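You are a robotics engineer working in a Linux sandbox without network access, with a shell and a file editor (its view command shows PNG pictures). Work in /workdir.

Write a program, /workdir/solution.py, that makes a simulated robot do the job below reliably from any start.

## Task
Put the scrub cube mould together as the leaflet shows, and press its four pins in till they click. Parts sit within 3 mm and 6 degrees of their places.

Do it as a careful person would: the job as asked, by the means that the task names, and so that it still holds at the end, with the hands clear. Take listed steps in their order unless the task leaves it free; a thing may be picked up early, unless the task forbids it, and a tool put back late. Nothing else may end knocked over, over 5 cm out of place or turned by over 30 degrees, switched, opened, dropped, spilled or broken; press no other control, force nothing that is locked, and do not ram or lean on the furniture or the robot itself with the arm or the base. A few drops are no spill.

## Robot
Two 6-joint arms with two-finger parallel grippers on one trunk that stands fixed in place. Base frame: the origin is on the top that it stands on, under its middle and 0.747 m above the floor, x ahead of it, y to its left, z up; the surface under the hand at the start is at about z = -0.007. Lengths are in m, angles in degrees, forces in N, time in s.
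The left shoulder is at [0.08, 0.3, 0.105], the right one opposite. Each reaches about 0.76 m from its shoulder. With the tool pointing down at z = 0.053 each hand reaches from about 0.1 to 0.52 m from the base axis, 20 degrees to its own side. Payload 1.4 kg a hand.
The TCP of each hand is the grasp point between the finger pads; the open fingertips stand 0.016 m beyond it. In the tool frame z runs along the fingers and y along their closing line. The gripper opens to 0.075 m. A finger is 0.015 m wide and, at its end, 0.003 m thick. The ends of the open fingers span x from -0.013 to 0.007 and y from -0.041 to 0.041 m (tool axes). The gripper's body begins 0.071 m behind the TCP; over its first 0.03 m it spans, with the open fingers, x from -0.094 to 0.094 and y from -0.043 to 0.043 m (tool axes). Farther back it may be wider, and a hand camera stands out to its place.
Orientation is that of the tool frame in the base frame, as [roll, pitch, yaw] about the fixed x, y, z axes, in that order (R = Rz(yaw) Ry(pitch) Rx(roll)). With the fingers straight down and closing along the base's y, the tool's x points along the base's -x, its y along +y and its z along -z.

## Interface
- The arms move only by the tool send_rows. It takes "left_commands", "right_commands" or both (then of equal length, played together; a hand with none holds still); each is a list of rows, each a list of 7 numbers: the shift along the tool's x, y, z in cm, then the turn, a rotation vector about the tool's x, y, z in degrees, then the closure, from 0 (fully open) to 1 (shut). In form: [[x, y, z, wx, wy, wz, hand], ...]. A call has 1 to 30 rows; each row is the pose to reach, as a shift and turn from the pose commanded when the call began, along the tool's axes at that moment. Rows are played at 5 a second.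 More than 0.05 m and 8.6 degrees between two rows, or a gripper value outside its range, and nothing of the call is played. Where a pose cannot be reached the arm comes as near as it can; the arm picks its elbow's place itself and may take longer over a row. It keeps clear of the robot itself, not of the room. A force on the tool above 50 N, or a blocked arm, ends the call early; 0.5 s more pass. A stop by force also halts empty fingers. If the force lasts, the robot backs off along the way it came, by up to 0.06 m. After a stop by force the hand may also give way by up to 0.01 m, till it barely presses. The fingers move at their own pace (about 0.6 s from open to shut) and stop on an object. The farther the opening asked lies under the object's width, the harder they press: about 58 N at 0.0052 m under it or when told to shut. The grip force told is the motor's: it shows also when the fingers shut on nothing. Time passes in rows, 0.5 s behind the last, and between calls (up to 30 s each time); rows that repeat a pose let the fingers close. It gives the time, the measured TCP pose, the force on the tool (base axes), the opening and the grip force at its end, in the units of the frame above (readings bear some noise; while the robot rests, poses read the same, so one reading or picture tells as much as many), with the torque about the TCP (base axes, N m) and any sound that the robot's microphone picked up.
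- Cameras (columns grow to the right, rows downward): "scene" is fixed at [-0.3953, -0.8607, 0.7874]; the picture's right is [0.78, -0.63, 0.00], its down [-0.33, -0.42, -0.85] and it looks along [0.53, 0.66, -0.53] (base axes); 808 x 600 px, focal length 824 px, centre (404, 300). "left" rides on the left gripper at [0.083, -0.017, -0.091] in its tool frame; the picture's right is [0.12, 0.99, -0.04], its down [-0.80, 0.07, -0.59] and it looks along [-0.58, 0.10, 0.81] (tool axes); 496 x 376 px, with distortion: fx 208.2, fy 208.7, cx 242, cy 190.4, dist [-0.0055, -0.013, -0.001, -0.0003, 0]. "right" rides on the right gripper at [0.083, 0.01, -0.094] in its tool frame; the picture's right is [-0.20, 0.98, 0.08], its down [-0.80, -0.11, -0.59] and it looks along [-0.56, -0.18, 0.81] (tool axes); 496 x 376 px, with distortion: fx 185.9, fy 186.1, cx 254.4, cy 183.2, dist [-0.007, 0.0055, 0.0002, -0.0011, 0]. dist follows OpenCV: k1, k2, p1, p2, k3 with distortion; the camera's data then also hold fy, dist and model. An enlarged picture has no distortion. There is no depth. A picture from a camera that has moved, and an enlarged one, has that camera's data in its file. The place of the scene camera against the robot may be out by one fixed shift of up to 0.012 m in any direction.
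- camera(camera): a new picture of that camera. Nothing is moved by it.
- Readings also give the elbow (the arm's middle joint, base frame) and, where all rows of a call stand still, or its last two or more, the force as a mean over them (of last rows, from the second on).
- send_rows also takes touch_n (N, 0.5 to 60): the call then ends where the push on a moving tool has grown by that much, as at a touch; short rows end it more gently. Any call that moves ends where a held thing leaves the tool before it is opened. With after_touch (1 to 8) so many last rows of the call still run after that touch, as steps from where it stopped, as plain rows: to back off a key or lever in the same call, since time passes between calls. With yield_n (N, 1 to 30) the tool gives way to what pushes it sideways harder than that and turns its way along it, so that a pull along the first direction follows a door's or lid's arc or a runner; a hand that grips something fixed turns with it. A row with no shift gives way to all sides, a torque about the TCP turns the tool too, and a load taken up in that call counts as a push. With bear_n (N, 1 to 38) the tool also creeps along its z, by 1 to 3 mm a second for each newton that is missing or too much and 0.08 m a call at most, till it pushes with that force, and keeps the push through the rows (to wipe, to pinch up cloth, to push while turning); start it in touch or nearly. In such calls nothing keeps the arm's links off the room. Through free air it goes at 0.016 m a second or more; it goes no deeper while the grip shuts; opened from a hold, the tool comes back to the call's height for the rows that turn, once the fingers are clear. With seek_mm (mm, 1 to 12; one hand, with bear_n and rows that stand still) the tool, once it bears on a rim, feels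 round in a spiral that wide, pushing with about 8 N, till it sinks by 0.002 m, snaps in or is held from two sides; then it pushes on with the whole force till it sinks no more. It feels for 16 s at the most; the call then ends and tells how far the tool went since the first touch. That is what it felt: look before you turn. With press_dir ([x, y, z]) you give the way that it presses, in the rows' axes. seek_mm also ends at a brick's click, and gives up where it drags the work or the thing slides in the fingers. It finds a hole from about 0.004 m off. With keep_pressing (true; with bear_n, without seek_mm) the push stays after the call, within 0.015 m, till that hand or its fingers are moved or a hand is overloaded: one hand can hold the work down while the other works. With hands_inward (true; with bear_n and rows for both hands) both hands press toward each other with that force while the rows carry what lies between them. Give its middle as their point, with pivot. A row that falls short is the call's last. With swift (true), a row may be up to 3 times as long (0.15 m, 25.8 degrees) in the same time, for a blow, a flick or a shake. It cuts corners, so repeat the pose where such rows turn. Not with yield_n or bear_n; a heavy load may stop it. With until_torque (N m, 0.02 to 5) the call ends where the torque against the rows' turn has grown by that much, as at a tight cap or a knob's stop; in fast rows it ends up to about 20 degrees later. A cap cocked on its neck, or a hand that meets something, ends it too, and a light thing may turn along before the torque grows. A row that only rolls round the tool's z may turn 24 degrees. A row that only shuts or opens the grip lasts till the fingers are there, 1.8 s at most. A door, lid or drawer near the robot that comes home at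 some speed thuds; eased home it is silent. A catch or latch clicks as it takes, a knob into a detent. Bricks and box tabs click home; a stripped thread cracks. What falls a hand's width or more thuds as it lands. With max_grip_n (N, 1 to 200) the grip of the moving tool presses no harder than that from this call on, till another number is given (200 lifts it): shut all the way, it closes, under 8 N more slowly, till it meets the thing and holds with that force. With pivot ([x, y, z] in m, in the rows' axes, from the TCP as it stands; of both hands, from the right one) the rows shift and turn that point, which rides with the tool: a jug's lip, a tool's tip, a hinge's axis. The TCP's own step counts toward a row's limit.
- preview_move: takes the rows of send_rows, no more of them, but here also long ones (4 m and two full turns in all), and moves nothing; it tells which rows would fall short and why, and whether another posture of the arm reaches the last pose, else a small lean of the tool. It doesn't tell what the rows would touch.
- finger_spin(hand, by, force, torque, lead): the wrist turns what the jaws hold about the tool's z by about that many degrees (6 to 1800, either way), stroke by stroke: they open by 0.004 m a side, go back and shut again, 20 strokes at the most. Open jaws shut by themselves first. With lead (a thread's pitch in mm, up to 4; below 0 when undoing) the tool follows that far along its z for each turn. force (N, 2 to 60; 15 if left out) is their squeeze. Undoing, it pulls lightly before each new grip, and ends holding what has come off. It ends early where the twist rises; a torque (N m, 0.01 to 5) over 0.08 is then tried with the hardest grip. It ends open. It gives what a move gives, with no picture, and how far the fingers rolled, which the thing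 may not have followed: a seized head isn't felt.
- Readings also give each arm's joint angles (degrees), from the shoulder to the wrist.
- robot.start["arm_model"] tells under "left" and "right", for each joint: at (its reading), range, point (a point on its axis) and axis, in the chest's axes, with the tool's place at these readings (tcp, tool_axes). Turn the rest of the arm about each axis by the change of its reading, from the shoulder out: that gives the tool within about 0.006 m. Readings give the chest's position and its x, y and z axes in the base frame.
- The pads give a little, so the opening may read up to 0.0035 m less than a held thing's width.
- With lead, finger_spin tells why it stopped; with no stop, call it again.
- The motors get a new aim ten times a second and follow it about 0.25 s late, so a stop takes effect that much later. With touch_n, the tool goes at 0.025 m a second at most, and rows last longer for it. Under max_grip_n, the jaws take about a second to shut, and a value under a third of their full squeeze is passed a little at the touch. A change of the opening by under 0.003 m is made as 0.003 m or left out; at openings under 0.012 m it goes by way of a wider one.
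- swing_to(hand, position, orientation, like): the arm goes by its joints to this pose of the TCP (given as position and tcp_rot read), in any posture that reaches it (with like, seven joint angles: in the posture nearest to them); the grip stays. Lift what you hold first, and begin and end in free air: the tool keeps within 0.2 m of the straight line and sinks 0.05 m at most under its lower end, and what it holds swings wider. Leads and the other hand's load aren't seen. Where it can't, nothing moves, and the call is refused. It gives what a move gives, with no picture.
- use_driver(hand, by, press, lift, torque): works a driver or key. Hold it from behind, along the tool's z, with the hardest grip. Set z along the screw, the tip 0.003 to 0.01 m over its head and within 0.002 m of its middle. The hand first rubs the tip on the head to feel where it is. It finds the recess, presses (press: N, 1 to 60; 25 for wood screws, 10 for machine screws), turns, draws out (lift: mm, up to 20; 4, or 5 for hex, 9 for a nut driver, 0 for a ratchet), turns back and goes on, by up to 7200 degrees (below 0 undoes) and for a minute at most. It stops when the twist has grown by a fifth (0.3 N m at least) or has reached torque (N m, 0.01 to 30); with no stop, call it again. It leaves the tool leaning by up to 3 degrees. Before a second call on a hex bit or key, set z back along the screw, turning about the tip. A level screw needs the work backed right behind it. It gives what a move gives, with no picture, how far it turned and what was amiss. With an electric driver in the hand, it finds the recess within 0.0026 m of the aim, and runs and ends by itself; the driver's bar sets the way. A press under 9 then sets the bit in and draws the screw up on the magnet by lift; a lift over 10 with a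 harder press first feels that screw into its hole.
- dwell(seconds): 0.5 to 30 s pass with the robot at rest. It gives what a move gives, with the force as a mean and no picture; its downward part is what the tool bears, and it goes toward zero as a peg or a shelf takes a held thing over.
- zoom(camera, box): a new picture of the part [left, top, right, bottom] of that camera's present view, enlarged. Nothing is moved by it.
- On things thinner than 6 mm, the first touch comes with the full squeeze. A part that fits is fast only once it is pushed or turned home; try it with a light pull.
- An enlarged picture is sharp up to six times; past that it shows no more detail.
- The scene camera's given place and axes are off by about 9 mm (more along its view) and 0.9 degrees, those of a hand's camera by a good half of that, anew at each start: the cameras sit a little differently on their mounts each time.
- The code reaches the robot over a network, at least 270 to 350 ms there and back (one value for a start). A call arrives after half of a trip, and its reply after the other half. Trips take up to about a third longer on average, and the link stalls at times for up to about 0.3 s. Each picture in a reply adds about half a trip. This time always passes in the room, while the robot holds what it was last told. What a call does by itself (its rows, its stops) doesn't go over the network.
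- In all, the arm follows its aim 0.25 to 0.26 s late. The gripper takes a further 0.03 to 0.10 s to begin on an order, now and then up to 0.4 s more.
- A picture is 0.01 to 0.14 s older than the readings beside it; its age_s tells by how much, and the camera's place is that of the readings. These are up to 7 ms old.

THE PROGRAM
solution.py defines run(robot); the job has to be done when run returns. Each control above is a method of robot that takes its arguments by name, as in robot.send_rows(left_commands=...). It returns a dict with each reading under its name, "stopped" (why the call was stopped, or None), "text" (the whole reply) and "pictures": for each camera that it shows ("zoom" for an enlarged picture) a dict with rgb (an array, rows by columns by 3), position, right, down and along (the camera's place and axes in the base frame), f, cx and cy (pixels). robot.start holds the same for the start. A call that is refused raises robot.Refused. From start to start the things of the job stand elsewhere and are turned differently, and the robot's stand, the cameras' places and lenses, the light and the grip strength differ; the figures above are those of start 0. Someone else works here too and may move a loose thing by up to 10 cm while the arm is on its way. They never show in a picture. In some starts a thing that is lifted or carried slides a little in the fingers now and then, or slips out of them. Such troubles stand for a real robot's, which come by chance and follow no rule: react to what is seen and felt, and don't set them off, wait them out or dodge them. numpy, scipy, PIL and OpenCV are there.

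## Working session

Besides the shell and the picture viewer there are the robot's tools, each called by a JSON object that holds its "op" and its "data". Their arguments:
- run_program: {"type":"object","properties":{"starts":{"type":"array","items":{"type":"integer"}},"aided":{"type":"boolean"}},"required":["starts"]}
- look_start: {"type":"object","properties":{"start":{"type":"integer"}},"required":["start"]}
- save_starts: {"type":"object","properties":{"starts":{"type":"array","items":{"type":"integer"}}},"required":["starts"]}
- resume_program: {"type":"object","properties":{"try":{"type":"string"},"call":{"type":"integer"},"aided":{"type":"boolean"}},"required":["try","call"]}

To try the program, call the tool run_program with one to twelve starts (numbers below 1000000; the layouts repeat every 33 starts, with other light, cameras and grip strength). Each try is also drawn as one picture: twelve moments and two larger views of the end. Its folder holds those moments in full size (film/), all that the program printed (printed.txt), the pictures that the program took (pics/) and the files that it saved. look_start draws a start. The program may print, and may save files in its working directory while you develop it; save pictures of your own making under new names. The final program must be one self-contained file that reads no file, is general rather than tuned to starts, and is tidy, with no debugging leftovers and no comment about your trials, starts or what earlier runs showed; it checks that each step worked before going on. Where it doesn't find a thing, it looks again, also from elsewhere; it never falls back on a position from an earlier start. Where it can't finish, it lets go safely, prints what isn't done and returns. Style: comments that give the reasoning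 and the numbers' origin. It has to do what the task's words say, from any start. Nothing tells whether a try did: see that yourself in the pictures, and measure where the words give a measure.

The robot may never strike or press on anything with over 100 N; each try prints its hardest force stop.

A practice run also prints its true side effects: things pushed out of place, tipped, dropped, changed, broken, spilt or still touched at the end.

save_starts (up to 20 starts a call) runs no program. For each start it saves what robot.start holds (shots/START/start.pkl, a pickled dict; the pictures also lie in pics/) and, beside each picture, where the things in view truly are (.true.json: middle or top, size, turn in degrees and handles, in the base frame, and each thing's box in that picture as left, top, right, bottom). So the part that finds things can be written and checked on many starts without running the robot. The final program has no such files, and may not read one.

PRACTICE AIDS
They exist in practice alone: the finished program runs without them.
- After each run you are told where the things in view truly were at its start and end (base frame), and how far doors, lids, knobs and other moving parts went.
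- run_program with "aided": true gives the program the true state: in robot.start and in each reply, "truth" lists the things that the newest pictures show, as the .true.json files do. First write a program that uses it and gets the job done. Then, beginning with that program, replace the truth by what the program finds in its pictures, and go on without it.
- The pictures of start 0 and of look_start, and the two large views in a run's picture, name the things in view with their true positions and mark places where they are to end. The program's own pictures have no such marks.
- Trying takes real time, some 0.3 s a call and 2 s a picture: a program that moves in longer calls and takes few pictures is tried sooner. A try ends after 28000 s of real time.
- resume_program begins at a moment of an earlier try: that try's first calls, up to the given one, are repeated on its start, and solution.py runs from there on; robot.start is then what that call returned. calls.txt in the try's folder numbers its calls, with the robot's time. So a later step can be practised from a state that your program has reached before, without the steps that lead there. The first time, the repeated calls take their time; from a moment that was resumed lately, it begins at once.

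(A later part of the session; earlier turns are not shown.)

```bash
cd /workdir && cat src/h_plan.py src/i_hands.py
```

```text
# ---------------------------------------------------------------- choosing grips

LIFT = 0.05  # the straight way up from a grip or a seat: it takes a plate's foot above the others' tops
GAPE = 0.011  # by how much the open fingers are wider than the part
PINCH = shift(-1.5 * MM, 0, -10.5 * MM)  # a pin lies this near the fingers' ends, which keeps them off the table
# Merits are 0 at best; 1 is about the worth of a millimetre of room beside a finger.
LAST_RESORT = -20


class Grips(NamedTuple):
    poses: np.ndarray  # of the tool, in the part's frame
    merits: np.ndarray
    width: float
    opening: float
    offset: np.ndarray = np.eye(4)  # of the open hand; the shutting fingers draw the part into line


class Move(NamedTuple):
    merit: float
    arm: Arm
    part: Part
    grip: np.ndarray
    kind: Grips
    goal: np.ndarray


def likenesses(shape):
    """The turns about its z after which a part looks as before."""
    return turn(Z, np.arange(0, 360, 10 if shape.name == "pin" else 180) * DEG)


def setting_grips(shape):
    """The grips with which a part can be set in: the best are in its middle and from straight above."""
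    if shape.name == "pin":
        along, lean = grid((0, 5 * shape.unit), np.r_[-70:-44:4, -40:41:10, 46:71:4] * DEG)
        poses = shift(z=along) @ pointing_down(0, lean) @ PINCH
    else:
        # Cross parts are held between the long plates, where the tapering fingers can't go as deep.
        depth = 0.023 if PLATES[shape.name][4] else 0.016
        along, lean = grid(np.arange(-60, 61, 4) * shape.unit, np.arange(-40, 41, 10) * DEG)
        poses = shift(along, 0, shape.height - depth) @ pointing_down(0, lean) @ shift(z=-FINGERTIP)
    return Grips(poses, -np.abs(along) / 0.02 - np.abs(lean) / (20 * DEG), shape.thickness, shape.thickness + GAPE)


def carrying_grips(shape):
    """The grips that only carry a lying pin: by its head or, where it lies against something, by its shaft or its ends."""
    along, lean, back = grid((0, -8, 8), np.r_[-135:-44:15, 45:136:15], (0, 2.5))
    head = Grips(shift(z=along * shape.unit) @ pointing_down(0, lean * DEG) @ PINCH @ shift(z=-back * MM),
                 -np.abs(along) / 10 - np.abs(np.abs(lean) - 90) / 20 - 1.5 * back, shape.thickness, shape.thickness + GAPE)
    # The fingers' slanting backs must lean away from the head.
    lean, width = np.r_[-140:-109:15, 60:136:15], 2 * SHAFT_RADIUS * shape.unit
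    shaft = Grips(shift(z=-27 * shape.unit) @ pointing_down(0, lean * DEG) @ PINCH @ shift(z=-2 * MM),
                  -5 - np.abs(np.abs(lean) - 90) / 20, width, width + 0.009)
    top, tip, back = HEAD_HALF * shape.unit, PIN_TIP * shape.unit, shift(z=-2 * MM)
    ends = Grips(shift(z=(top + tip) / 2) @ turn(X, np.array([-90, 90]) * DEG) @ PINCH @ back, np.full(2, -7.0), top - tip, top - tip + GAPE)
    return [head, shaft, ends,
            *(grips._replace(merits=grips.merits - 3, offset=shift(y=side * 3 * MM)) for grips in (head, shaft) for side in (-1, 1)),
            *(shaft._replace(merits=shaft.merits - 3, opening=0.024, offset=turn(Z, side * 30 * DEG)) for side in (-1, 1))]


def edge_grips(shape):
    """The grips across a lying plate, between its notches, with the fingertips about level with its lower face."""
    places = (-62, -20, 20, 62) if PLATES[shape.name][4] else (-41, 0, 41)
    along, beyond, heading, lean = grid(places, (-1, 3), (0, math.pi), np.arange(-30, 31, 15) * DEG)
    poses = (shift(along * shape.unit, shape.thickness / 2 + beyond * MM, shape.height / 2) @ turn(X, 90 * DEG)
             @ pointing_down(heading, lean) @ shift(z=-FINGERTIP))
    return Grips(poses, (beyond - 3) / 2 - np.abs(along) / 20 - np.abs(lean) / (10 * DEG), shape.height, shape.height + GAPE)


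def way_up(poses):
    """The steepest way up on which the pads slide over what lies between them; straight back if they lie about level."""
    up = (0, 0, 1) - poses[..., :3, Y] * poses[..., Z, Y, None]
    return unit(np.where(up[..., Z:] > 0.15, up, -poses[..., :3, Z]))


def raised(poses, distance):
    return frame(origin=np.expand_dims(distance, -1) * way_up(poses)) @ poses


def shunned(arm, poses):
    """The merit that each tool pose loses for being near those at which the arm has failed."""
    apart = [inv(failure) @ poses for failure in arm.failures]
    return sum(12 * ((norm(a[..., :3, 3]) < 0.012) & (np.trace(a, 0, -2, -1) > 2 + 2 * math.cos(20 * DEG))) for a in apart)


def ease(arm, poses, opening, boxes, lift=LIFT):
    """For each tool pose, the merit of bringing the open hand straight down to it; -inf if that can't be done."""
    low, high = arm.joints_for(poses), arm.joints_for(raised(poses, lift))
    slack, room = np.minimum(arm.slack(low), arm.slack(high)), np.full(poses.shape[:-2], FAR)
    askew = np.abs(poses[..., Z, Y])
    good = (slack > SLACK) & (askew < math.sin(52 * DEG)) & (poses[..., Z, Z] < -0.3)
    # Just above the grip, so that the nearness of the floor to the fingertips doesn't hide that of other things.
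    for height, width in ((2.5 * MM, opening), (2.5 * MM, max(opening - GAPE, 0)), (lift / 4, opening), (lift, opening)):
        room[good] = np.minimum(room[good], clearance(arm, arm.joints_for(raised(poses[good], height)), width, boxes))
        good &= room > -4 * MM
    # Places are known only to some millimetres and the soft arms do no harm by a graze, so an overlap may be tried.
    cramp = np.interp(room / MM, (-4, -1, 1, 5), (2 * LAST_RESORT, LAST_RESORT, -4, 0))
    # An arm that is nearly stretched follows its commands badly.
    stretch = np.minimum(high[..., 2] / DEG - 50, 0) / 8
    return np.where(good, cramp + np.minimum(slack / DEG - 8, 0) / 3 + stretch - 5 * askew - shunned(arm, poses), -np.inf)


def easiest(arm, shape, poses, grips, opening, boxes):
    """For each grip, the best ease with a part at one of these poses or their likenesses, and that pose."""
    poses = (np.array(poses)[:, None] @ likenesses(shape)).reshape(-1, 4, 4)
    eases = ease(arm, poses[:, None] @ grips, opening, boxes)
    return eases.max(0), poses[eases.argmax(0)]


# ---------------------------------------------------------------- handling

HOVER = 0.004  # the gap at which a hand or its load is steered over the place where it is to go down
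# Where a part is tried in turn when it doesn't go in: mm along the pads, mm across them, degrees of yaw. The camera
# tells least of a pin's tip along the pads, and of a plate's far end, which the fingers hide.
PIN_TRIES = [(0, 0, 0), (0, 0, 0), (2.5, 0, 0), (-2.5, 0, 0), (5, 0, 0), (-5, 0, 0)]
PLATE_TRIES = [(0, 0, 0), (0, 0, 0), (0, 0, 0.4), (0, 0, -0.4), (0, 0.8, 0), (0, -0.8, 0), (1.2, 0, 0), (-1.2, 0, 0)]
UPRIGHT_COSINE = math.cos(8 * DEG)
IN_PADS = (1, 0, 1, 0, 1, 0)  # the shifts and the turn that a part is free to make between the pads


def steer(arm, measure, tolerance, points=(TIPS,), rounds=5):
    """Bring the tool to the goal that measure gives each time anew, till these points of it are near enough."""
    for _ in range(rounds):
        goal = measure()
        misses = apply(arm.pose, points) - apply(goal, points)
        dbg("   steer", misses.ravel() / MM)
        if norm(misses[:, :2]).max() < tolerance and np.abs(misses[:, Z]).max() < tolerance + 1.5 * MM:
            break
        (arm.slide if norm(misses).max() > 0.007 else arm.nudge)(goal)
        tolerance *= 1.15
    return goal


def check_grip(arm):
    # The thinnest part is 4 mm thick, and the pads give by about one.
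    if arm.held is not None and arm.width < 1.5 * MM:
        name, arm.held = arm.held.name, None
        raise Setback(f"the {name} has slipped out of the fingers")


def feet(shape):
    """A pin's tip, or the two ends of a plate's lower edge."""
    if shape.name == "pin":
        return np.array([(0, 0, PIN_TIP * shape.unit)])
    return np.array([(-shape.half_length, 0, 0), (shape.half_length, 0, 0)])


class Hands(Bench):
    def __init__(self, robot):
        super().__init__(robot)
        self.move = None  # the last one begun
        self.taken = []  # the parts as they were when they were picked off the table

    def refit(self, arm, part, reach):
        """Note and give the pose of a loose part as the hand's camera now sees it."""
        pin, others = part.shape.name == "pin", self.others(part) + self.other_hand(arm)[:1]
        picture = arm.look(apply(part.pose, 1.3 * part.shape.points) if pin else None)
        if pin or part.pose[Z, Z] < UPRIGHT_COSINE:
            attitude = frame(part.pose[:3, :3])
            place, share = fit_near([picture], [Part(part.shape, attitude)], frame(origin=part.pose[:3, 3]),
                                    (4, 4, 1.5, 0.7, 0.7, 6), reach, others)
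            pose = place @ attitude
        else:
            # What one arm has seen may be as much as 8 mm elsewhere for the other.
            guesses = part.pose @ shift(y=np.array([0, -reach, reach]) * MM)
            pose, _ = best_fit([picture], part.shape, guesses, (8, 4, 1.5, 0.2, 0.2, 2), 6, others)
            pose, share = fit_standing(picture, part.shape, pose, others)
        dbg("refit", gap(part.pose, pose) / np.repeat([MM, DEG], 3), "%.2f" % share)
        if share < (0.4 if pin else 0.5):
            raise Setback(f"the {part.shape.name} isn't where it was")
        part.pose[:] = pose
        return pose

    def straddle(self, arm, part, grip):
        """Bring the open fingers down round a loose part, from high above it. Gives the pose meant for the tool."""
        tool = self.refit(arm, part, 7) @ grip
        heights = np.arange(0, LIFT, MM)
        over = max(heights[room_for_hand(arm, raised(tool, heights), 0, hulls_of([part])) < HOVER + 2 * MM])
        # Beside a wall, the hand comes down well away from it, so as not to land on its top, and then goes up to it.
        sides = raised(tool, over) @ shift(y=np.array([-HOVER, HOVER]))
        away = np.diff(np.minimum(room_for_hand(arm, sides, arm.opening, self.boxes(arm, part)), HOVER))[0] / 2
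        for aside in (0, 0, 1.5 * MM, -1.5 * MM):
            arm.slide(raised(tool, over) @ shift(y=away))
            tool = self.refit(arm, part, 2) @ grip
            aim = tool @ shift(y=aside - away / 4)
            steer(arm, lambda: raised(aim, over), (0.9 if part.shape.name == "pin" else 1.2) * MM)
            arm.sink(aim, 2.5 * MM, way_up(aim))
            miss = apply(arm.pose, TIPS) - apply(aim, TIPS)
            dbg("straddle", "over %.0f away %.1f" % (over / MM, away / MM), miss / MM, arm.force)
            if miss @ way_up(aim) < 5.5 * MM and norm(miss) < 9 * MM:
                steer(arm, lambda: aim, (1.2 if part.shape.name == "pin" else 2.5) * MM, rounds=2)
                return tool
        raise Setback(f"the fingers have met something beside the {part.shape.name}")

    def pick(self, move):
        arm, part, shape, grip = move.arm, move.part, move.part.shape, move.grip @ move.kind.offset
        dbg("MOVE", shape.name, move.arm.hand, "%.1f" % move.merit, move.part.pose[:3, 3] / MM, "lean", round(math.acos(min(1, -move.grip[Z, Z])) / DEG), "w", round(move.kind.width / MM), twist(move.kind.offset)[[1, 5]] / (MM, DEG), (inv(self.base) @ move.goal)[:3, 3] / MM, (part.pose @ grip)[Z, :3])
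        self.move = move
        arm.failures.append(part.pose @ grip)
        self.travel(arm, arm.joints_for(raised(part.pose @ grip, LIFT)), opening=move.kind.opening)
        tool = self.straddle(arm, part, grip)
        arm.set_opening(0.0)
        dbg("gripped", arm.width / MM, gap(tool, arm.pose) / np.repeat([MM, DEG], 3))
        if abs(arm.width + MM - move.kind.width) > 1.5 * MM + 0.05 * move.kind.width:
            arm.set_opening(move.kind.opening)
            raise Setback(f"the fingers haven't closed on the {shape.name} as they should")
        self.forget(part)
        arm.held, arm.hold = shape, motion(twist(inv(arm.pose) @ tool) * IN_PADS) @ inv(move.grip)
        if self.handing:
            self.other(arm).held = None
            self.other(arm).set_opening(FULL_OPENING)
            self.part_hands()
        else:
            self.taken.append(part)
            self.withdraw(arm, tool)
        check_grip(arm)
        arm.failures.pop()

    def part_hands(self):
        """End a handover: the empty hand draws back and goes out of the way."""
        for arm in self.arms:
            if self.handing and arm.held is None:
                self.withdraw(arm, arm.pose)
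                self.park(arm)
        self.handing = False

    def let_go(self, arm):
        arm.slide(arm.pose)
        arm.held = None
        arm.set_opening(min(arm.width + GAPE, FULL_OPENING))
        self.withdraw(arm, arm.pose)

    def withdraw(self, arm, start):
        """Raise the hand over this pose as far as it reaches, by LIFT at most."""
        poses = raised(start, np.linspace(0, LIFT, 11))
        arm.slide(poses[max(0, np.cumprod(arm.slack(arm.joints_for(poses)) > 0).sum() - 1)], 0.008)

    def see_held(self, arm, picture, reach):
        """The pose in the tool of the held part, which may have slid and turned in the plane of the pads."""
        shape = arm.held
        check_grip(arm)
        if shape.name == "pin":
            picture, reach = arm.look(apply(arm.pose @ arm.hold, 1.3 * shape.points)), 2
        elif picture is None:
            picture = arm.look()
        members = [Part(shape, arm.hold)]
        # The camera looks along the pads, so the grip tells the part's tilt better than a picture, unless it has slid.
        pose, share = fit([picture], members, arm.pose, (2, 0.3, 2, 0.2, 3 if shape.name == "pin" else 1, 0.3), reach, self.mould())
        slid = None, 0
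        for x, z, angle in sorted(grid((0, -4, 4, -8, 8), (0, -4, 4, 8, 12), (0, -8, 8, -16, 16)).T, key=norm):
            guess = arm.pose @ shift(x * MM, 0, z * MM) @ turn(Y, angle * DEG)
            slid = best_of([slid, fit([picture], members, guess, (3, 0.3, 3, 0.2, 4, 0.3), reach, self.mould())])
            if max(share, slid[1]) > 0.68:
                break
        dbg("held", twist(inv(arm.pose) @ pose) / np.repeat([MM, DEG], 3), "%.2f" % share)
        if max(share, slid[1]) < 0.45:
            raise Setback(f"the {shape.name} can't be made out between the fingers")
        if slid[1] < share + 0.04:
            return inv(arm.pose) @ pose @ arm.hold
        slip = twist(inv(arm.pose) @ slid[0])
        dbg("slid", slip / np.repeat([MM, DEG], 3), "%.2f" % slid[1])
        seen, arm.hold = motion(slip) @ arm.hold, motion(slip * IN_PADS) @ arm.hold
        return seen

    def see_mould(self, picture, reach, load=()):
        base, share = fit_near([picture], self.built, self.base, (4, 4, 3, 0.5, 0.5, 1.5), reach, load)
        dbg("mould", twist(inv(self.base) @ base) / np.repeat([MM, DEG], 3), "%.2f" % share)
        if share < 0.55:
            raise Setback("the mould isn't where it was")
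        self.base = base

    def place(self, arm, seat):
        """Set the held part into this seat of the mould."""
        shape, ends = arm.held, feet(arm.held)
        if shape.name == "pin":
            depth, tries, play = (-HEAD_HALF - PIN_TIP - PIN_PROUD) * self.unit, PIN_TRIES, 2.5 * MM
        else:
            depth, tries, play = GROOVE_DEPTH * self.unit if PLATES[shape.name][4] else shape.height, PLATE_TRIES, 1 * MM

        def seated(reach=2):
            """The tool's pose with the part in its seat. Both are seen from one place, so the camera's errors drop out."""
            picture = arm.look()
            hold = self.see_held(arm, picture, reach)
            self.see_mould(picture, reach, [Part(shape, arm.pose @ hold)])
            return self.base @ seat @ inv(hold)

        arm.failures.append(self.base @ seat @ inv(arm.hold))
        self.travel(arm, arm.joints_for(shift(z=LIFT) @ self.base @ seat @ inv(arm.hold)))
        self.forget_clicks()
        drift = 0
        for forth, aside, yaw in np.array(tries) * (MM, MM, DEG):
            goal = seated(6)
            across = unit(goal[:3, Y] * (1, 1, 0))
            along = np.cross(across, (0, 0, 1))
            over = np.r_[(forth - drift) * along + aside * across + (0, 0, depth + HOVER), 0, 0, yaw]
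            arm.slide(shift(z=2 * MM) @ nudged(goal, over))
            goal = steer(arm, lambda: nudged(seated(), over), 0.75 * MM, apply(arm.hold, ends))
            # 7 mm too far makes the soft arm push with about 3 N.
            arm.sink(goal, depth + HOVER + 0.007)
            # Little is seen of a part that is in, so the hold measured before is the truer one.
            hold, goal = arm.hold, seated(3)
            misses = apply(arm.pose @ arm.hold, ends) - apply(goal @ arm.hold, ends)
            dbg("   at", (misses @ np.c_[along, across, (0, 0, 1)]).ravel() / MM, arm.force)
            if self.clicked() or misses[:, Z].max() < min(0.6 * depth, 0.012) and norm(misses[:, :2].mean(0)) < 4.5 * MM:
                if shape.name == "pin" and misses[0, Z] > 1.5 * MM:
                    # A pin that has only caught in the mouth of its hole would lean over when it is let go.
                    arm.push(arm.command, (2, 4, 6, 8, 8), apply(arm.hold, ends[0]))
                    dbg("   deeper", (apply(arm.pose @ arm.hold, ends) - apply(goal @ arm.hold, ends)).ravel() / MM, arm.force)
                    arm.relax()
                self.built.append(Part(shape, seat))
                self.unchecked = True
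                self.let_go(arm)
                return
            # The arm doesn't go quite straight down, and will stray in the same way the next time.
            drift += np.clip((misses.mean(0) @ along - forth) / 2, -play, play)
            arm.hold = hold
            arm.slide(shift(z=depth + 2 * HOVER - misses[:, Z].min()) @ arm.pose)
        raise Setback(f"the {shape.name} doesn't go in")

    def clicked(self):
        return any(arm.heard_click for arm in self.arms)

    def forget_clicks(self):
        for arm in self.arms:
            arm.heard_click = False

    def lay_down(self, arm, pose):
        """Put the held part down at this pose."""
        goal = pose @ inv(arm.hold)
        arm.failures.append(goal)
        self.travel(arm, arm.joints_for(raised(goal, LIFT)))
        with contextlib.suppress(Setback):
            goal = pose @ inv(self.see_held(arm, None, 6))
        check_grip(arm)
        arm.slide(raised(goal, 2 * HOVER))
        arm.sink(goal, 0.005, way_up(goal))
        dbg("laid", gap(goal, arm.pose)[:3] / MM, arm.force)
        self.loose.append(Part(arm.held, unspun(pose) if arm.held.name == "pin" else pose))
        self.let_go(arm)
        arm.failures.pop()

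    def press(self, point, most):
        """Push down on this point of the mould with the shut fingertips, with this force at most, till after a click."""
        hover = 9 * MM  # a pin may stand some millimetres higher than it should
        tools = shift(*point) @ pointing_down(np.arange(0, 360, 15) * DEG) @ shift(PINCH[X, 3], 0, -FINGERTIP - hover)
        merits = np.array([ease(arm, self.base @ tools, 0, self.boxes(arm), 0.012) - norm(apply(self.base, point) - arm.shoulder[:3, 3])
                           for arm in self.arms])
        if merits.max() == -np.inf:
            raise Setback("no hand reaches the place to press")
        arm, tool = self.arms[merits.max(1).argmax()], tools[merits.max(0).argmax()]
        arm.failures.append(self.base @ tool)
        self.travel(arm, arm.joints_for(shift(z=0.012) @ self.base @ tool), opening=0.0)

        def measure(reach=2):
            self.see_mould(arm.look(), reach)
            return self.base @ tool

        arm.slide(shift(z=2 * MM) @ measure(6))
        arm.sink(steer(arm, measure, 1.0 * MM), hover)
        rest, since_click = arm.command.copy(), 0
        for force in range(4, most + 1, 4):
            arm.push(rest, (force - 2, force))
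            off = arm.tips_under(0.8 * force) - apply(self.base @ tool, TIPS)
            dbg("push", force, off / MM, arm.force, arm.reply.get("heard"))
            # The click comes up to 2 mm before the end. Over 8 mm off, the fingertips are about to slide from the pin.
            since_click += self.clicked()
            if since_click > 2 or norm(off[:2]) > 0.008 or off[Z] < -hover - 0.016:
                break
            # The load bends the arm aside, and the fingertips would tip the pin over with them.
            rest[:3, 3] = *(rest[:2, 3] - np.clip(1.5 * off[:2], -4 * MM, 4 * MM)), arm.reading[Z, 3]
        arm.relax()
        self.withdraw(arm, arm.pose)

    def inspect(self, part):
        """The pose of a part of the mould in the frame of its seat, seen from a slant; None if it isn't there."""
        shape, middle = part.shape, apply(self.base @ part.pose, part.shape.points.mean(0))
        arm = self.arm_for(middle)
        slant = (lambda sights: sights[:, Z]) if shape.name == "pin" else lambda sights: np.abs(sights @ (self.base @ part.pose)[:3, Y])
        self.view(arm, middle, (0.24, 0.28), lambda postures, sights: slant(sights))
        picture = arm.look(apply(self.base, self.built[0].shape.points))
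        self.see_mould(picture, 6)
        rest = [Part(other.shape, self.base @ other.pose) for other in self.built if other is not part]
        guesses = self.base @ part.pose @ shift(z=np.array([0, 5, 10, -5, -10]) * MM)
        pose, share = best_fit([picture], shape, guesses, (0.5, 0.3, 5, 0.3, 2, 0.2), 3, rest)
        dbg("rises", shape.name, (apply(inv(self.base @ part.pose) @ pose, feet(shape)) - feet(shape))[:, Z] / MM, "%.2f" % share)
        return inv(self.base @ part.pose) @ pose if share > 0.55 else None
```

```bash
cd /workdir && cat src/j_job.py
```

```text
# ---------------------------------------------------------------- the job

PATIENCE = 30  # steps spent on one part; one that fails counts for three


class Job(Hands):
    def __init__(self, robot):
        super().__init__(robot)
        self.known = set()  # the kinds of parts that have been looked for since the last setback

    def seats(self, name):
        """Where the leaflet has the parts of this kind, in the base's frame."""
        if name == "pin":
            return shift(*(grid((-1, 1), (-1, 1)).T * HOLE * self.unit).T, (EAR[2] + HEAD_HALF + PIN_PROUD) * self.unit)
        if PLATES[name][4]:
            return [shift(0, y * self.unit, -GROOVE_DEPTH * self.unit) for y, width in GROOVES if 0 < width - PLATES[name][2] < 2]
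        return [shift(x=x * self.unit) @ turn(Z, 90 * DEG) for x, width in UP_NOTCHES if 0 < width - PLATES[name][2] < 2]

    def open_seats(self, name):
        taken = [part.pose for part in self.built if part.shape.name == name]
        return [seat for seat in self.seats(name) if all(norm(seat[:2, 3] - pose[:2, 3]) > 0.01 for pose in taken)]

    def moves(self, parts, goals, grips):
        """For each goal that can be served, the best way to bring one of the parts there with one of these grips."""
        shape, best = parts[0].shape, {}
        for arm in (arm for arm in self.arms if arm.held is None):
            picks = [easiest(arm, shape, [part.pose], grips.poses @ grips.offset, grips.opening,
                             self.boxes(arm, part) + hulls_of(self.other_hand(arm)[:1])) for part in parts]
            takes, starts = (np.array(values) for values in zip(*picks))
            takes += grips.merits
            usable = np.flatnonzero(takes.max(0) > -np.inf)
            for i, goal in enumerate(goals if len(usable) else ()):
                boxes = self.boxes(arm, parts[0] if len(parts) == 1 else None)
                puts, ends = easiest(arm, shape, [goal], grips.poses[usable], grips.width + GAPE, boxes)
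                merits = takes[:, usable] + puts
                p, k = np.unravel_index(merits.argmax(), merits.shape)
                if merits.max() > (best[i].merit if i in best else -np.inf):
                    spin = inv(parts[p].pose) @ starts[p, usable[k]]
                    best[i] = Move(merits.max(), arm, parts[p], spin @ grips.poses[usable[k]], grips, ends[k] @ inv(spin))
        return best

    def lies(self, seats, without=None):
        """For each heading, a free place for a pin to lie on or beside the tray, and the merit of setting it in from there."""
        arm, shape, boxes = self.arms[0], self.shapes["pin"], self.boxes(self.arms[0], without)
        x, y, yaw = grid((-178, -81, 0, 81), (-18, 24, 67), np.arange(0, 360, 15) * DEG)
        on_tray = np.abs(x) < TRAY[0]
        lies = (self.tray[0].pose @ shift(x * self.unit, y * self.unit, (TRAY[2] * on_tray + HEAD_RADIUS) * self.unit) @ turn(Z, yaw)
                @ turn(Y, 90 * DEG) @ shift(z=-(PIN_TIP + HEAD_HALF) / 2 * self.unit))
        grips = setting_grips(shape)
        puts = grips.merits + easiest(arm, shape, seats, grips.poses, grips.opening, boxes)[0]
        slanting = np.isfinite(puts) & (grips.poses[:, Z, Z] > -0.72)
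        tools = lies[:, None, None] @ turn(Z, np.array([[0], [math.pi]])) @ grips.poses[slanting]
        merits = (ease(arm, tools, grips.opening, boxes) + puts[slanting]).max((1, 2), initial=LAST_RESORT)
        axes = apply(lies, np.outer(np.linspace(PIN_TIP, HEAD_HALF, 6), (0, 0, self.unit)))
        for pose, low, high in boxes:
            if apply(pose, high)[Z] > self.table + 0.008:
                local = apply(inv(pose), axes)
                merits[norm(local - np.clip(local, low, high)).min(1) < 0.012] = -np.inf
        best = merits.reshape(-1, 24).argmax(0) * 24 + np.arange(24)
        return lies[best], merits[best]

    def edge_moves(self, part, seats):
        """Yield the best ways for one arm to take a plate by its edges, so that the other can set it in."""
        shape = part.shape
        grips, setting = edge_grips(shape), setting_grips(shape)
        for (arm, other), seat in itertools.product(itertools.permutations(self.arms), seats):
            takes, starts = easiest(arm, shape, [part.pose], grips.poses, grips.opening, self.boxes(arm, part))
            puts, _ = easiest(other, shape, [seat], setting.poses, setting.opening, self.boxes(other, part))
            merits = takes + grips.merits + max(puts + setting.merits)
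            k = merits.argmax()
            if merits[k] > -np.inf:
                yield Move(merits[k], arm, part, inv(part.pose) @ starts[k] @ grips.poses[k], grips, seat)

    def best_move(self, parts):
        """How best to pick up one of these like parts, to set it in or, failing that, to grip it anew; None if it can't be."""
        shape = parts[0].shape
        seats = self.base @ np.array(self.open_seats(shape.name))
        moves = list(self.moves(parts, seats, setting_grips(shape)).values())
        if good := [move for move in moves if move.merit > LAST_RESORT]:
            # The seat that is hardest to serve gets the first choice of the parts.
            return min(good, key=lambda move: move.merit)
        for part in parts:
            if shape.name == "pin":
                lies, merits = self.lies(seats, part)
                moves += [move._replace(merit=move.merit + merits[i]) for grips in carrying_grips(shape)
                          for i, move in self.moves([part], lies, grips).items()]
            elif not self.handing:
                moves += self.edge_moves(part, seats)
        return max(moves, key=lambda move: move.merit, default=None)

    def take_one(self, *choices):
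        """Pick up a part, from the first of these lists that has one that can be taken well."""
        moves = []
        for parts in filter(None, choices):
            if all(move.merit <= LAST_RESORT for move in moves) and (move := self.best_move(parts)):
                moves.append(move)
        if not moves:
            raise Setback(f"no arm can take the {choices[-1][0].shape.name} from where it is")
        self.pick(max(moves, key=lambda move: move.merit))

    def fetch(self, name):
        if name not in self.known or not self.loose_parts(name):
            self.take_stock(name)
        parts = self.loose_parts(name)
        if not parts:
            raise Setback(f"no {name} is to be seen")
        for part, seat in itertools.product(parts, self.open_seats(name)):
            # A pin that stands in its hole only has to be pressed; it may sit so tight that it would lift the mould.
            if name == "pin" and part.pose[Z, Z] > 0.9 and norm(gap(part.pose, self.base @ seat)[:3]) < 0.02:
                self.forget(part)
                self.built.append(Part(part.shape, seat))
                self.unchecked = True
                return
        # What has fallen is in the way of the rest.
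        self.take_one([part for part in parts if self.on_base(part) or name in PLATES and not self.stands(part)], parts)

    def stands(self, plate):
        return plate.pose[Z, Z] > UPRIGHT_COSINE and plate.pose[Z, 3] < self.table + 0.01

    def offer(self, giver):
        """The posture in which this arm best holds its plate upright in the air, for the other to take it from above."""
        shape, taker, grips = giver.held, self.other(giver), setting_grips(giver.held)
        seats = self.base @ np.array(self.open_seats(shape.name))
        poses = likenesses(shape)[:, None] @ grips.poses
        free = room_for_hand(taker, poses, grips.opening, hulls_of([Part(hand_shape(), inv(giver.hold))])) > 5 * MM
        puts = np.where(free, grips.merits + easiest(taker, shape, seats, grips.poses, grips.opening, self.boxes(taker))[0], -np.inf)
        chosen = puts > puts.max() - 2
        x, y, z, yaw = grid(np.arange(0.24, 0.41, 0.04), np.arange(-0.16, 0.17, 0.04), (0.12, 0.14), np.arange(0, 360, 15) * DEG)
        plates = shift(x, y, self.table + z) @ turn(Z, yaw)
        tools = plates @ inv(giver.hold)
        postures = giver.joints_for(tools)
        good = np.flatnonzero(np.minimum(giver.slack(postures), giver.slack(giver.joints_for(raised(tools, LIFT)))) > 4 * SLACK)
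        good = good[clearance(giver, postures[good], FULL_OPENING, self.boxes(giver, high=True), load_of(giver)) > 0.01]
        takes = ease(taker, plates[good, None] @ poses[chosen], grips.opening, self.boxes(taker))
        # The more good grips the other arm has to choose from, the better.
        merits = np.log(np.exp(takes + puts[chosen]).sum(1) + 1e-99) - shunned(giver, tools[good])
        if not np.isfinite(takes).any():
            raise Setback(f"the {shape.name} can't be handed over")
        return postures[good[merits.argmax()]]

    def hand_over(self, giver):
        """Pass a plate that is held by its edges to the other hand, which takes it by its faces."""
        shape, taker, posture = giver.held, self.other(giver), self.offer(giver)
        giver.failures.append(giver.pose_at(posture))
        self.travel(giver, posture, high=True)
        check_grip(giver)
        self.handing = True
        dbg("OFFER", (giver.pose @ giver.hold)[:3, 3] / MM, round(yaw_of(giver.pose @ giver.hold) / DEG), giver.joints / DEG)
        self.take_one([self.examine_plate(taker, shape, giver.pose @ giver.hold @ inv(centred(shape).pose))])

    def deliver(self, arm):
        """Set the held part into the mould; a pin that can't be, as it is held, is laid down for a better grip."""
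        shape = arm.held
        self.see_held(arm, None, 6)

        def easiest_goal(goals, merits):
            choices = [easiest(arm, shape, [goal], inv(arm.hold)[None], arm.width + GAPE, self.boxes(arm)) for goal in goals]
            return max(((ease[0] + merit, pose[0]) for (ease, pose), merit in zip(choices, merits)), key=lambda choice: choice[0])

        seats = self.base @ np.array(self.open_seats(shape.name))
        merit, goal = easiest_goal(seats, -4 * (norm(seats[:, :3, 3] - self.move.goal[:3, 3]) > 0.015))
        dbg("DELIVER", "%.1f" % merit)
        if merit > (LAST_RESORT if shape.name == "pin" else -np.inf):
            self.place(arm, inv(self.base) @ goal)
            return
        merit, goal = easiest_goal(*self.lies(seats)) if shape.name == "pin" else (merit, goal)
        if merit == -np.inf:
            raise Setback(f"the {shape.name} can't be set in as it is held")
        dbg("LAY", "%.1f" % merit, goal[:3, 3] / MM, goal[:3, Z])
        self.lay_down(arm, goal)

    def bring_home(self, part):
        """See to it that the part set in last is all the way down."""
        pin = part.shape.name == "pin"
        if pin and not self.clicked():
            # Push fits take up to 32 N, and a quarter of the commanded force is lost to the joints' friction.
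            self.press(apply(part.pose, (0, 0, HEAD_HALF * self.unit)), 48)
        seen, clicked = self.inspect(part), pin and self.clicked()
        if seen is None and not clicked:
            self.built, self.unchecked = self.built[:-1], False
            raise Setback(f"the {part.shape.name} isn't to be seen in its place")
        if pin:
            if seen is not None and seen[Z, 3] + PIN_PROUD * self.unit > (4 if clicked else 1.5) * MM:
                self.forget_clicks()
                raise Setback("the pin hasn't gone home")
            part.pose[Z, 3] -= PIN_PROUD * self.unit
        elif apply(seen, feet(part.shape))[:, Z].max() > 3 * MM:
            # The plates fit loosely, so one that stands proud rests on something: it has to come out again.
            proud = Part(part.shape, self.base @ self.built.pop().pose @ seen)
            self.loose.append(proud)
            try:
                self.take_one([proud])
            finally:
                self.forget(proud)
                self.unchecked = all(arm.held is None for arm in self.arms)
                self.built += [part] * self.unchecked
        self.unchecked = False

    def take_stock(self, name):
        """Look for the missing parts of this kind and of the kind that shares its tray."""
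        if name == "pin":
            self.survey_pins(len(self.open_seats(name)))
            self.known.add(name)
            return
        kinds = [kind for kind in PLATES if PLATES[kind][4] == PLATES[name][4]]
        self.survey({kind: len(self.open_seats(kind)) for kind in kinds})
        self.place_tray()
        if not self.tray:
            raise Setback("not all of the long plates are to be seen")
        for part in self.loose_parts(name):
            # One picture may show a fallen plate as a standing one, so where a grip has failed, two are taken.
            if any(same_place(part.pose, tool) for arm in self.arms for tool in arm.failures):
                self.forget(part)
                with contextlib.suppress(Setback):
                    part = self.examine_plate(self.arm_for(part.pose[:3, 3]), part.shape, part.pose @ inv(centred(part.shape).pose))
                self.loose.append(part)
        for kind in kinds:
            self.survey_fallen(kind, len(self.open_seats(kind)))
        self.known.update(kinds)

    def recover(self):
        """After a setback: raise the hands, see what they hold, and trust no place before it has been seen again."""
        self.known = set()
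        reply, stopped = self.arms[0].robot.dwell(seconds=0.5), any(arm.command is None for arm in self.arms)
        for arm in self.arms:
            arm.read(reply)
            if stopped:
                arm.anchor()
            arm.set_opening(arm.opening)
            with contextlib.suppress(Setback):
                check_grip(arm)
            if arm.pose[Z, 3] < self.table + TALLEST + FINGERTIP:
                self.withdraw(arm, arm.pose)
        self.part_hands()
        if self.built:
            self.find_mould()

    def next_step(self):
        """What the leaflet has next, as a function and its arguments; None when the mould is finished."""
        if not self.built:
            return (self.set_up,)
        if self.unchecked:
            return self.bring_home, self.built[-1]
        for arm in self.arms:
            if arm.held is not None:
                by_edges = arm.held.name in PLATES and abs(arm.hold[Y, Z]) > 0.7
                return self.hand_over if by_edges else self.deliver, arm
        return next(((self.fetch, name) for name in [*PLATES, "pin"] if self.open_seats(name)), None)

    def work(self):
        """Take step after step, and give up after too many without a further part going home."""
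        patience, setback = PATIENCE, None
        while patience > 0:
            try:
                if setback:
                    self.recover()
                save_state(self)
                step, home = self.next_step(), len(self.built) - self.unchecked
                if step is None:
                    return
                step[0](*step[1:])
                patience, setback = patience - 1, None
                if len(self.built) - self.unchecked > home:
                    patience = PATIENCE
                    for arm in self.arms:
                        arm.failures.clear()
            except (Setback, self.arms[0].robot.Refused) as error:
                dbg("SETBACK", error)
                patience, setback = patience - 3, error
        raise Setback(setback or "the part is handled again and again to no end")

    def leave(self):
        """Put what is still held back where such a part has been, and take the hands away."""
        with contextlib.suppress(Setback):
            self.part_hands()
        for arm in self.arms:
            if arm.held is not None:
                places = [part.pose for part in self.taken if part.shape is arm.held]
                try:
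                    self.lay_down(arm, easiest(arm, arm.held, places, inv(arm.hold)[None], arm.width + GAPE, self.boxes(arm))[1][0])
                except Setback as setback:
                    print("The part in hand couldn't be put back:", setback)
        for arm in self.arms:
            with contextlib.suppress(Setback):
                self.park(arm)

    def missing(self):
        home = [part.shape.name for part in self.built[:len(self.built) - self.unchecked]]
        counts = {name: len(self.seats(name)) - home.count(name) for name in [*PLATES, "pin"]}
        return ", ".join(f"{count} x {name}" for name, count in counts.items() if count)


def run(robot):
    job = Job(robot)
    try:
        job.work()
        print("Done: the mould is together and its four pins are home.")
    except (Setback, robot.Refused) as setback:
        print(f"Not done, as {setback}. Not in place: {job.missing()}.")
    job.leave()
```

```bash
cd /workdir && cat src/g_bench.py
```

```text
# ---------------------------------------------------------------- the bench

PARKED = np.array([-75, -20, 100, 70, 90, 0]) * DEG  # either arm, swung out to its own side with the hand raised
TALLEST = 0.075  # nothing of the kit stands higher above the table


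def facing(pose, like):
    """Of the two poses that look the same for a part with two like ends, the one nearer to another."""
    return pose if pose[:3, X] @ like[:3, X] > 0 else pose @ turn(Z, math.pi)


def tray_side(name):
    return 1 if PLATES[name][4] else -1


class Bench:
    """The two arms, and what their cameras have told of the things on the table."""

    def __init__(self, robot):
        self.arms = [Arm(robot, "left"), Arm(robot, "right")]
        self.table, self.base, self.unit, self.shapes = 0.0, None, MM, {}
        self.built = []  # the mould so far, in the base's frame
        self.unchecked = False  # whether its last part has yet to be found home
        self.loose = []  # the parts seen elsewhere, in the robot's frame
        self.tray = []
        self.handing = False  # whether both arms are at work, to hand a plate over
        self.random = np.random.default_rng(0)

    def mould(self):
        return [Part(shape, self.base @ pose) for shape, pose in self.built]

    def others(self, without=None):
        return [part for part in self.mould() + self.loose + self.tray if part is not without]

    def on_base(self, part):
        return np.all(np.abs(apply(inv(self.base), part.pose[:3, 3])[:2]) < np.array(BASE_HALF) * self.unit)

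    def loose_parts(self, name):
        return [part for part in self.loose if part.shape.name == name]

    def forget(self, part):
        self.loose = [other for other in self.loose if other is not part]

    def other(self, arm):
        return self.arms[arm is self.arms[0]]

    def other_hand(self, arm):
        """In a handover, the other hand and then what it holds; at other times that is parked out of the way."""
        other = self.other(arm)
        load = [] if other.held is None else [Part(other.held, other.pose @ other.hold)]
        return [Part(hand_shape(), other.pose), *load] if self.handing else []

    def boxes(self, arm, without=None, high=False):
        """All that the arm has to keep clear of; with high, it stays above whatever may stand on the table."""
        boxes = [*FIXTURES, (self.other(arm).shoulder, (-0.055, -0.055, -0.2), (0.055, 0.055, 0.06)),
                 *[(each.shoulder, *FOOT) for each in self.arms],
                 (shift(), (-1, -1, -1), (1, 1, self.table + TALLEST * high))]
        return boxes + hulls_of(self.others(without))

    def arm_for(self, point):
        return self.arms[int(point[Y] < 0)]

    def park(self, arm):
        if np.abs(arm.joints - PARKED).max() > 10 * DEG:
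            arm.follow(route(arm, PARKED, self.boxes(arm, high=True) + hulls_of(self.other_hand(arm))))

    def travel(self, arm, posture, high=False, opening=None):
        """Bring one arm to a posture, the other out of its way first."""
        if opening is not None:
            arm.opening = opening
        if not self.handing:
            self.park(self.other(arm))
        arm.follow(route(arm, posture, self.boxes(arm, high=high) + hulls_of(self.other_hand(arm))))

    def view(self, arm, target, distances, merit=lambda postures, sights: -sights[:, Z]):
        """Go to look at the target, as steeply as may be unless another merit is given."""
        postures, sights = viewpoints(arm, target, distances, self.boxes(arm, high=True) + hulls_of(self.other_hand(arm)))
        self.travel(arm, postures[np.argmax(merit(postures, sights) - 0.01 * norm(postures - arm.joints))], high=True)

    def calibrate(self, arm, hint):
        """Look at the bare base from seven sides, to learn how this arm errs. Gives the base's pose and scale."""
        shape, targets = base_shape(1.0), itertools.cycle([hint, (0.29, 0.1, 0), (0.29, -0.1, 0), (0.29, 0.3, 0)])
        base, pictures, sightings, visited = None, [], [], []

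        def novelty(postures, sights):
            return norm((postures[:, None] - visited) * (1, 1, 1, 1, 1, 0.5)).min(1) - 3 * sights[:, Z]

        for _ in range(20):
            try:
                if base is None:
                    self.view(arm, next(targets), [0.32])
                else:
                    self.view(arm, base[:3, 3], (0.24, 0.28, 0.32), novelty)
            except Setback:
                base = None
                continue
            picture = arm.look()
            pictures.append(picture)
            visited.append(arm.joints)
            base = find_base(picture, shape, BASE_HEIGHT * MM)
            if base is None:
                dbg("no base")
                continue
            base = facing(base, turn(Z, -90 * DEG))
            sightings.append((arm.joints_for(arm.reading), inv(picture.pose) @ base))
            tips = find_fingertips(arm, pictures) if len(sightings) >= 7 else None
            if tips is None:
                continue
            fitted, scale, worst = calibrate(arm, sightings, tips, shift(*base[:2, 3], 0.014) @ turn(Z, yaw_of(base)))
            dbg("calib", arm.hand, fitted[:3, 3] / MM, round(yaw_of(fitted) / DEG, 1), "scale %.4f worst %.1f" % (scale, worst), arm.joint_errors / DEG)
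            keep("calib", hand=arm.hand, base=fitted, scale=scale, je=arm.joint_errors, me=arm.mount_error, sightings=sightings, tips=tips)
            if worst < 7:
                # The base is white, which tells this camera's colour cast.
                spots = picture.project(apply(base, grid(np.linspace(-0.09, 0.09, 10), (-0.04, 0, 0.04), [0]).T))
                arm.gains, arm.calibrated = 215 / np.median(sample(picture.rgb, spots[picture.shows(spots)]), 0), True
                return fitted, scale
            # The sightings disagree, so the base has been moved between them.
            sightings = sightings[3:]
        raise Setback(f"the {arm.hand} camera doesn't find the base")

    def set_up(self):
        left, right = self.arms
        by_right, right_scale = self.calibrate(right, (0.29, 0.05, 0))
        by_left, left_scale = self.calibrate(left, by_right[:3, 3])
        # Each arm's foot stands some millimetres from where it is said to; both are to tell of one frame.
        self.base = by_left
        if norm(gap(by_left, by_right)[:3]) < 0.035:
            self.base = nudged(by_left, gap(by_left, by_right) / 2)
            left.restand(self.base @ inv(by_left))
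            right.restand(self.base @ inv(by_right))
        scale = (left_scale + right_scale) / 2
        self.unit, self.table = scale * MM, self.base[Z, 3] - BASE_HEIGHT * scale * MM
        self.shapes = {"pin": pin_shape(scale), **{name: plate_shape(name, scale) for name in PLATES}}
        self.built = [Part(base_shape(scale), np.eye(4))]

    def outlooks(self, side):
        """Yield pictures of the table from one place after another, beginning on this side of the base (1 is left)."""
        spots = grid(np.arange(0.05, TABLE[1][X], 0.015), np.arange(TABLE[0][Y], TABLE[1][Y], 0.015), [self.table]).T
        # The trays stand about 0.27 m beside the base. A place grows less likely each time that a picture shows it.
        distances = norm(spots[:, :2] - self.base[:2, 3] - (0, side * 0.27))
        odds = np.exp(-distances / 0.15) * np.where(distances < 0.15, 3, 1)

        def merit(postures, sights):
            shown = arm.would_see(postures, spots) @ odds
            return shown / (shown.max() + 1e-12) - sights[:, Z]

        for _ in range(16):
            target = spots[odds.argmax()] + self.random.normal(size=3) * (0.01, 0.01, 0)
            arm = self.arm_for(target)
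            try:
                self.view(arm, target, (0.3, 0.33), merit)
            except Setback:
                odds[norm(spots - target) < 0.06] /= 5
                continue
            odds[arm.would_see(arm.joints, spots)] /= 5
            yield arm.look()

    def survey(self, wanted):
        """Look for standing plates until as many of each kind are known as wanted says."""
        found, parts, floor = [], [], self.table + TRAY[2] * self.unit
        self.loose = [part for part in self.loose if part.shape.name not in wanted]

        def scan(picture):
            """Note the plates of which both ends show, and give those of which that has yet to be."""
            seen = [sighting for name in wanted for sighting in find_plates(picture, self.shapes[name], floor, self.others())
                    if not self.on_base(sighting[1])]
            found.extend((score, part) for score, part in seen if picture.shows(picture.project(beyond_ends(part, 0.005))).all())
            return [part for _, part in seen if not any(same_place(other.pose, part.pose) for _, other in found)]

        for picture in itertools.islice(self.outlooks(tray_side(next(iter(wanted)))), 6):
            if glimpsed := scan(picture):
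                ends = np.concatenate([beyond_ends(part, 0.015) for part in glimpsed])
                arm = self.arm_for(ends.mean(0))
                with contextlib.suppress(Setback):
                    self.view(arm, ends.mean(0), (0.24, 0.28), lambda postures, sights: arm.would_see(postures, ends).mean(1) - sights[:, Z])
                    scan(arm.look())
            parts = []
            for _, part in sorted(found, key=lambda sighting: -sighting[0]):
                if not any(same_place(other.pose, part.pose) for other in parts):
                    parts.append(part)
            if all(sum(part.shape.name == name for part in parts) >= count for name, count in wanted.items()):
                break
        self.loose += parts

    def examine_plate(self, arm, shape, middle):
        """Look from both its sides at a plate that has its middle near this pose, and give it as it lies."""
        points, pictures = apply(middle @ centred(shape).pose, shape.points[::25]), []
        for side in np.outer((-1, 1), unit(np.cross(middle[:3, X], (0, 0, 1)))):
            self.view(arm, middle[:3, 3], (0.2, 0.24, 0.28),
                      lambda postures, sights: np.minimum(sights @ side, 0.4) - sights[:, Z] + arm.would_see(postures, points).mean(1))
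            pictures.append(arm.look())
        pose = find_fallen(pictures, shape, middle[Z, 3], self.others() + self.other_hand(arm)[:1])
        if pose is None:
            raise Setback(f"the {shape.name} can't be made out")
        return Part(shape, pose)

    def survey_fallen(self, name, count):
        """Look for plates that lie anyhow, first between their tray and the mould, until this many loose ones are known."""
        shape, outlooks = self.shapes[name], self.outlooks(tray_side(name) / 2)
        while len(self.loose_parts(name)) < count and (picture := next(outlooks, None)):
            for middle in fallen_guesses(picture, shape, self.table + 0.03, self.others())[:1]:
                with contextlib.suppress(Setback):
                    self.loose.append(self.examine_plate(self.arm_for(middle[:3, 3]), shape, middle))

    def place_tray(self):
        """The long plates stand in the slots of their tray, which tells where its rim and rack are."""
        poses = [facing(part.pose, turn(Z, -90 * DEG)) for part in self.loose_parts("side wall") + self.loose_parts("long divider")]
        poses.sort(key=lambda pose: pose[X, 3])
        if len(poses) == len(TRAY_SLOTS):
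            middles = [apply(pose, (0, -slot * self.unit, 0)) for pose, slot in zip(poses, TRAY_SLOTS)]
            pose = shift(*np.median(middles, 0)[:2], self.table) @ turn(Z, np.median([yaw_of(pose) for pose in poses]))
            self.tray = [Part(tray_shape(self.unit / MM), pose)]
            # Till the pins have been looked for, the rack is taken to be full.
            racked = pose @ frame(origin=grid(RACK_HOLES, [RACK[0]], [RACK[3] + HEAD_HALF]).T * self.unit)
            self.loose = [part for part in self.loose if part.shape.name != "pin"] + [Part(self.shapes["pin"], pin) for pin in racked]

    def find_mould(self):
        """Look where the mould is now."""
        x, y = self.base[:2, 3]
        for dx, dy in [(0, 0), (0, 0.08), (0, -0.08), (-0.06, 0), (0.06, 0)]:
            arm = min(self.arms, key=lambda arm: abs(arm.shoulder[Y, 3] - y - dy) + 0.3 * (arm.held is not None))
            try:
                self.view(arm, (x + dx, y + dy, self.table), (0.3, 0.33))
            except Setback:
                continue
            picture = arm.look()
            guesses = [self.base, *(facing(pose, self.base) for pose in base_guesses(picture, self.built[0].shape, self.base[Z, 3]))]
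            for shape, seat in [part for part in self.built if part.shape.name in PLATES][-1:]:
                plates = find_plates(picture, shape, (self.base @ seat)[Z, 3], [], 0)
                guesses += [facing(plate.pose, self.base @ seat) @ inv(seat) for _, plate in plates]
            fits = [fit([picture], self.built, guess, (8, 8, 3, 0.5, 0.5, 3), 8) for guess in guesses]
            pose, share = max(fits, key=lambda result: result[1])
            dbg("find mould", gap(self.base, pose) / np.repeat([MM, DEG], 3), np.array([f[1] for f in fits]))
            if share > 0.65:
                self.base = pose
                return
        raise Setback("the mould can't be found")

    def hidden_share(self, arm, points, sights):
        """For each direction of sight, the share of the points that known things hide."""
        eyes, ends = (points - 0.1 * sights[:, None]).reshape(-1, 3), np.tile(points, (len(sights), 1))
        hidden = [blocked(apply(inv(pose), eyes), apply(inv(pose), ends), np.array([box])) for pose, *box in self.boxes(arm)]
        return np.any(hidden, 0).reshape(len(sights), -1).mean(1)

    def examine_pins(self, near):
        """Look closely from two sides at what seems to be a pin, and note the pins that are there."""
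        arm, pictures = self.arm_for(near), []
        patch = grid(*(near[:2, None] + np.linspace(-0.012, 0.012, 4)), [self.table + 0.012]).T

        def merit(postures, sights):
            apart = sum(np.arccos(np.clip(sights @ unit(near - picture.pose[:3, 3]), math.cos(40 * DEG), 1)) for picture in pictures)
            return apart - sights[:, Z] - self.hidden_share(arm, patch, sights)

        for _ in range(2):
            self.view(arm, near, (0.2, 0.24, 0.28), merit)
            pictures.append(arm.look(near + grid(*[(-0.03, 0.03)] * 3).T))
        for pose in find_pins(pictures, self.shapes["pin"], near, self.table, [part for part in self.others() if part.shape.name != "pin"]):
            if np.all(norm(self.known_pins() - pose[:3, 3]) > 0.012):
                self.loose.append(Part(self.shapes["pin"], pose))

    def known_pins(self):
        return np.reshape([part.pose[:3, 3] for part in self.others() if part.shape.name == "pin"], (-1, 3))

    def survey_pins(self, count):
        """Look for pins until this many loose ones are known."""
        self.loose = [part for part in self.loose if part.shape.name != "pin"]
        for picture in self.outlooks(1):
            for spot in red_spots(picture):
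                eye, ray = picture.pose[:3, 3], picture.ray(spot)
                near = eye + ray * (self.table + 0.025 - eye[Z]) / min(ray[Z], -0.01)
                if on_table(near) and np.all(norm(np.cross(self.known_pins() - eye, ray)) > 0.014):
                    with contextlib.suppress(Setback):
                        self.examine_pins(near)
            if len(self.loose_parts("pin")) >= count:
                return
```

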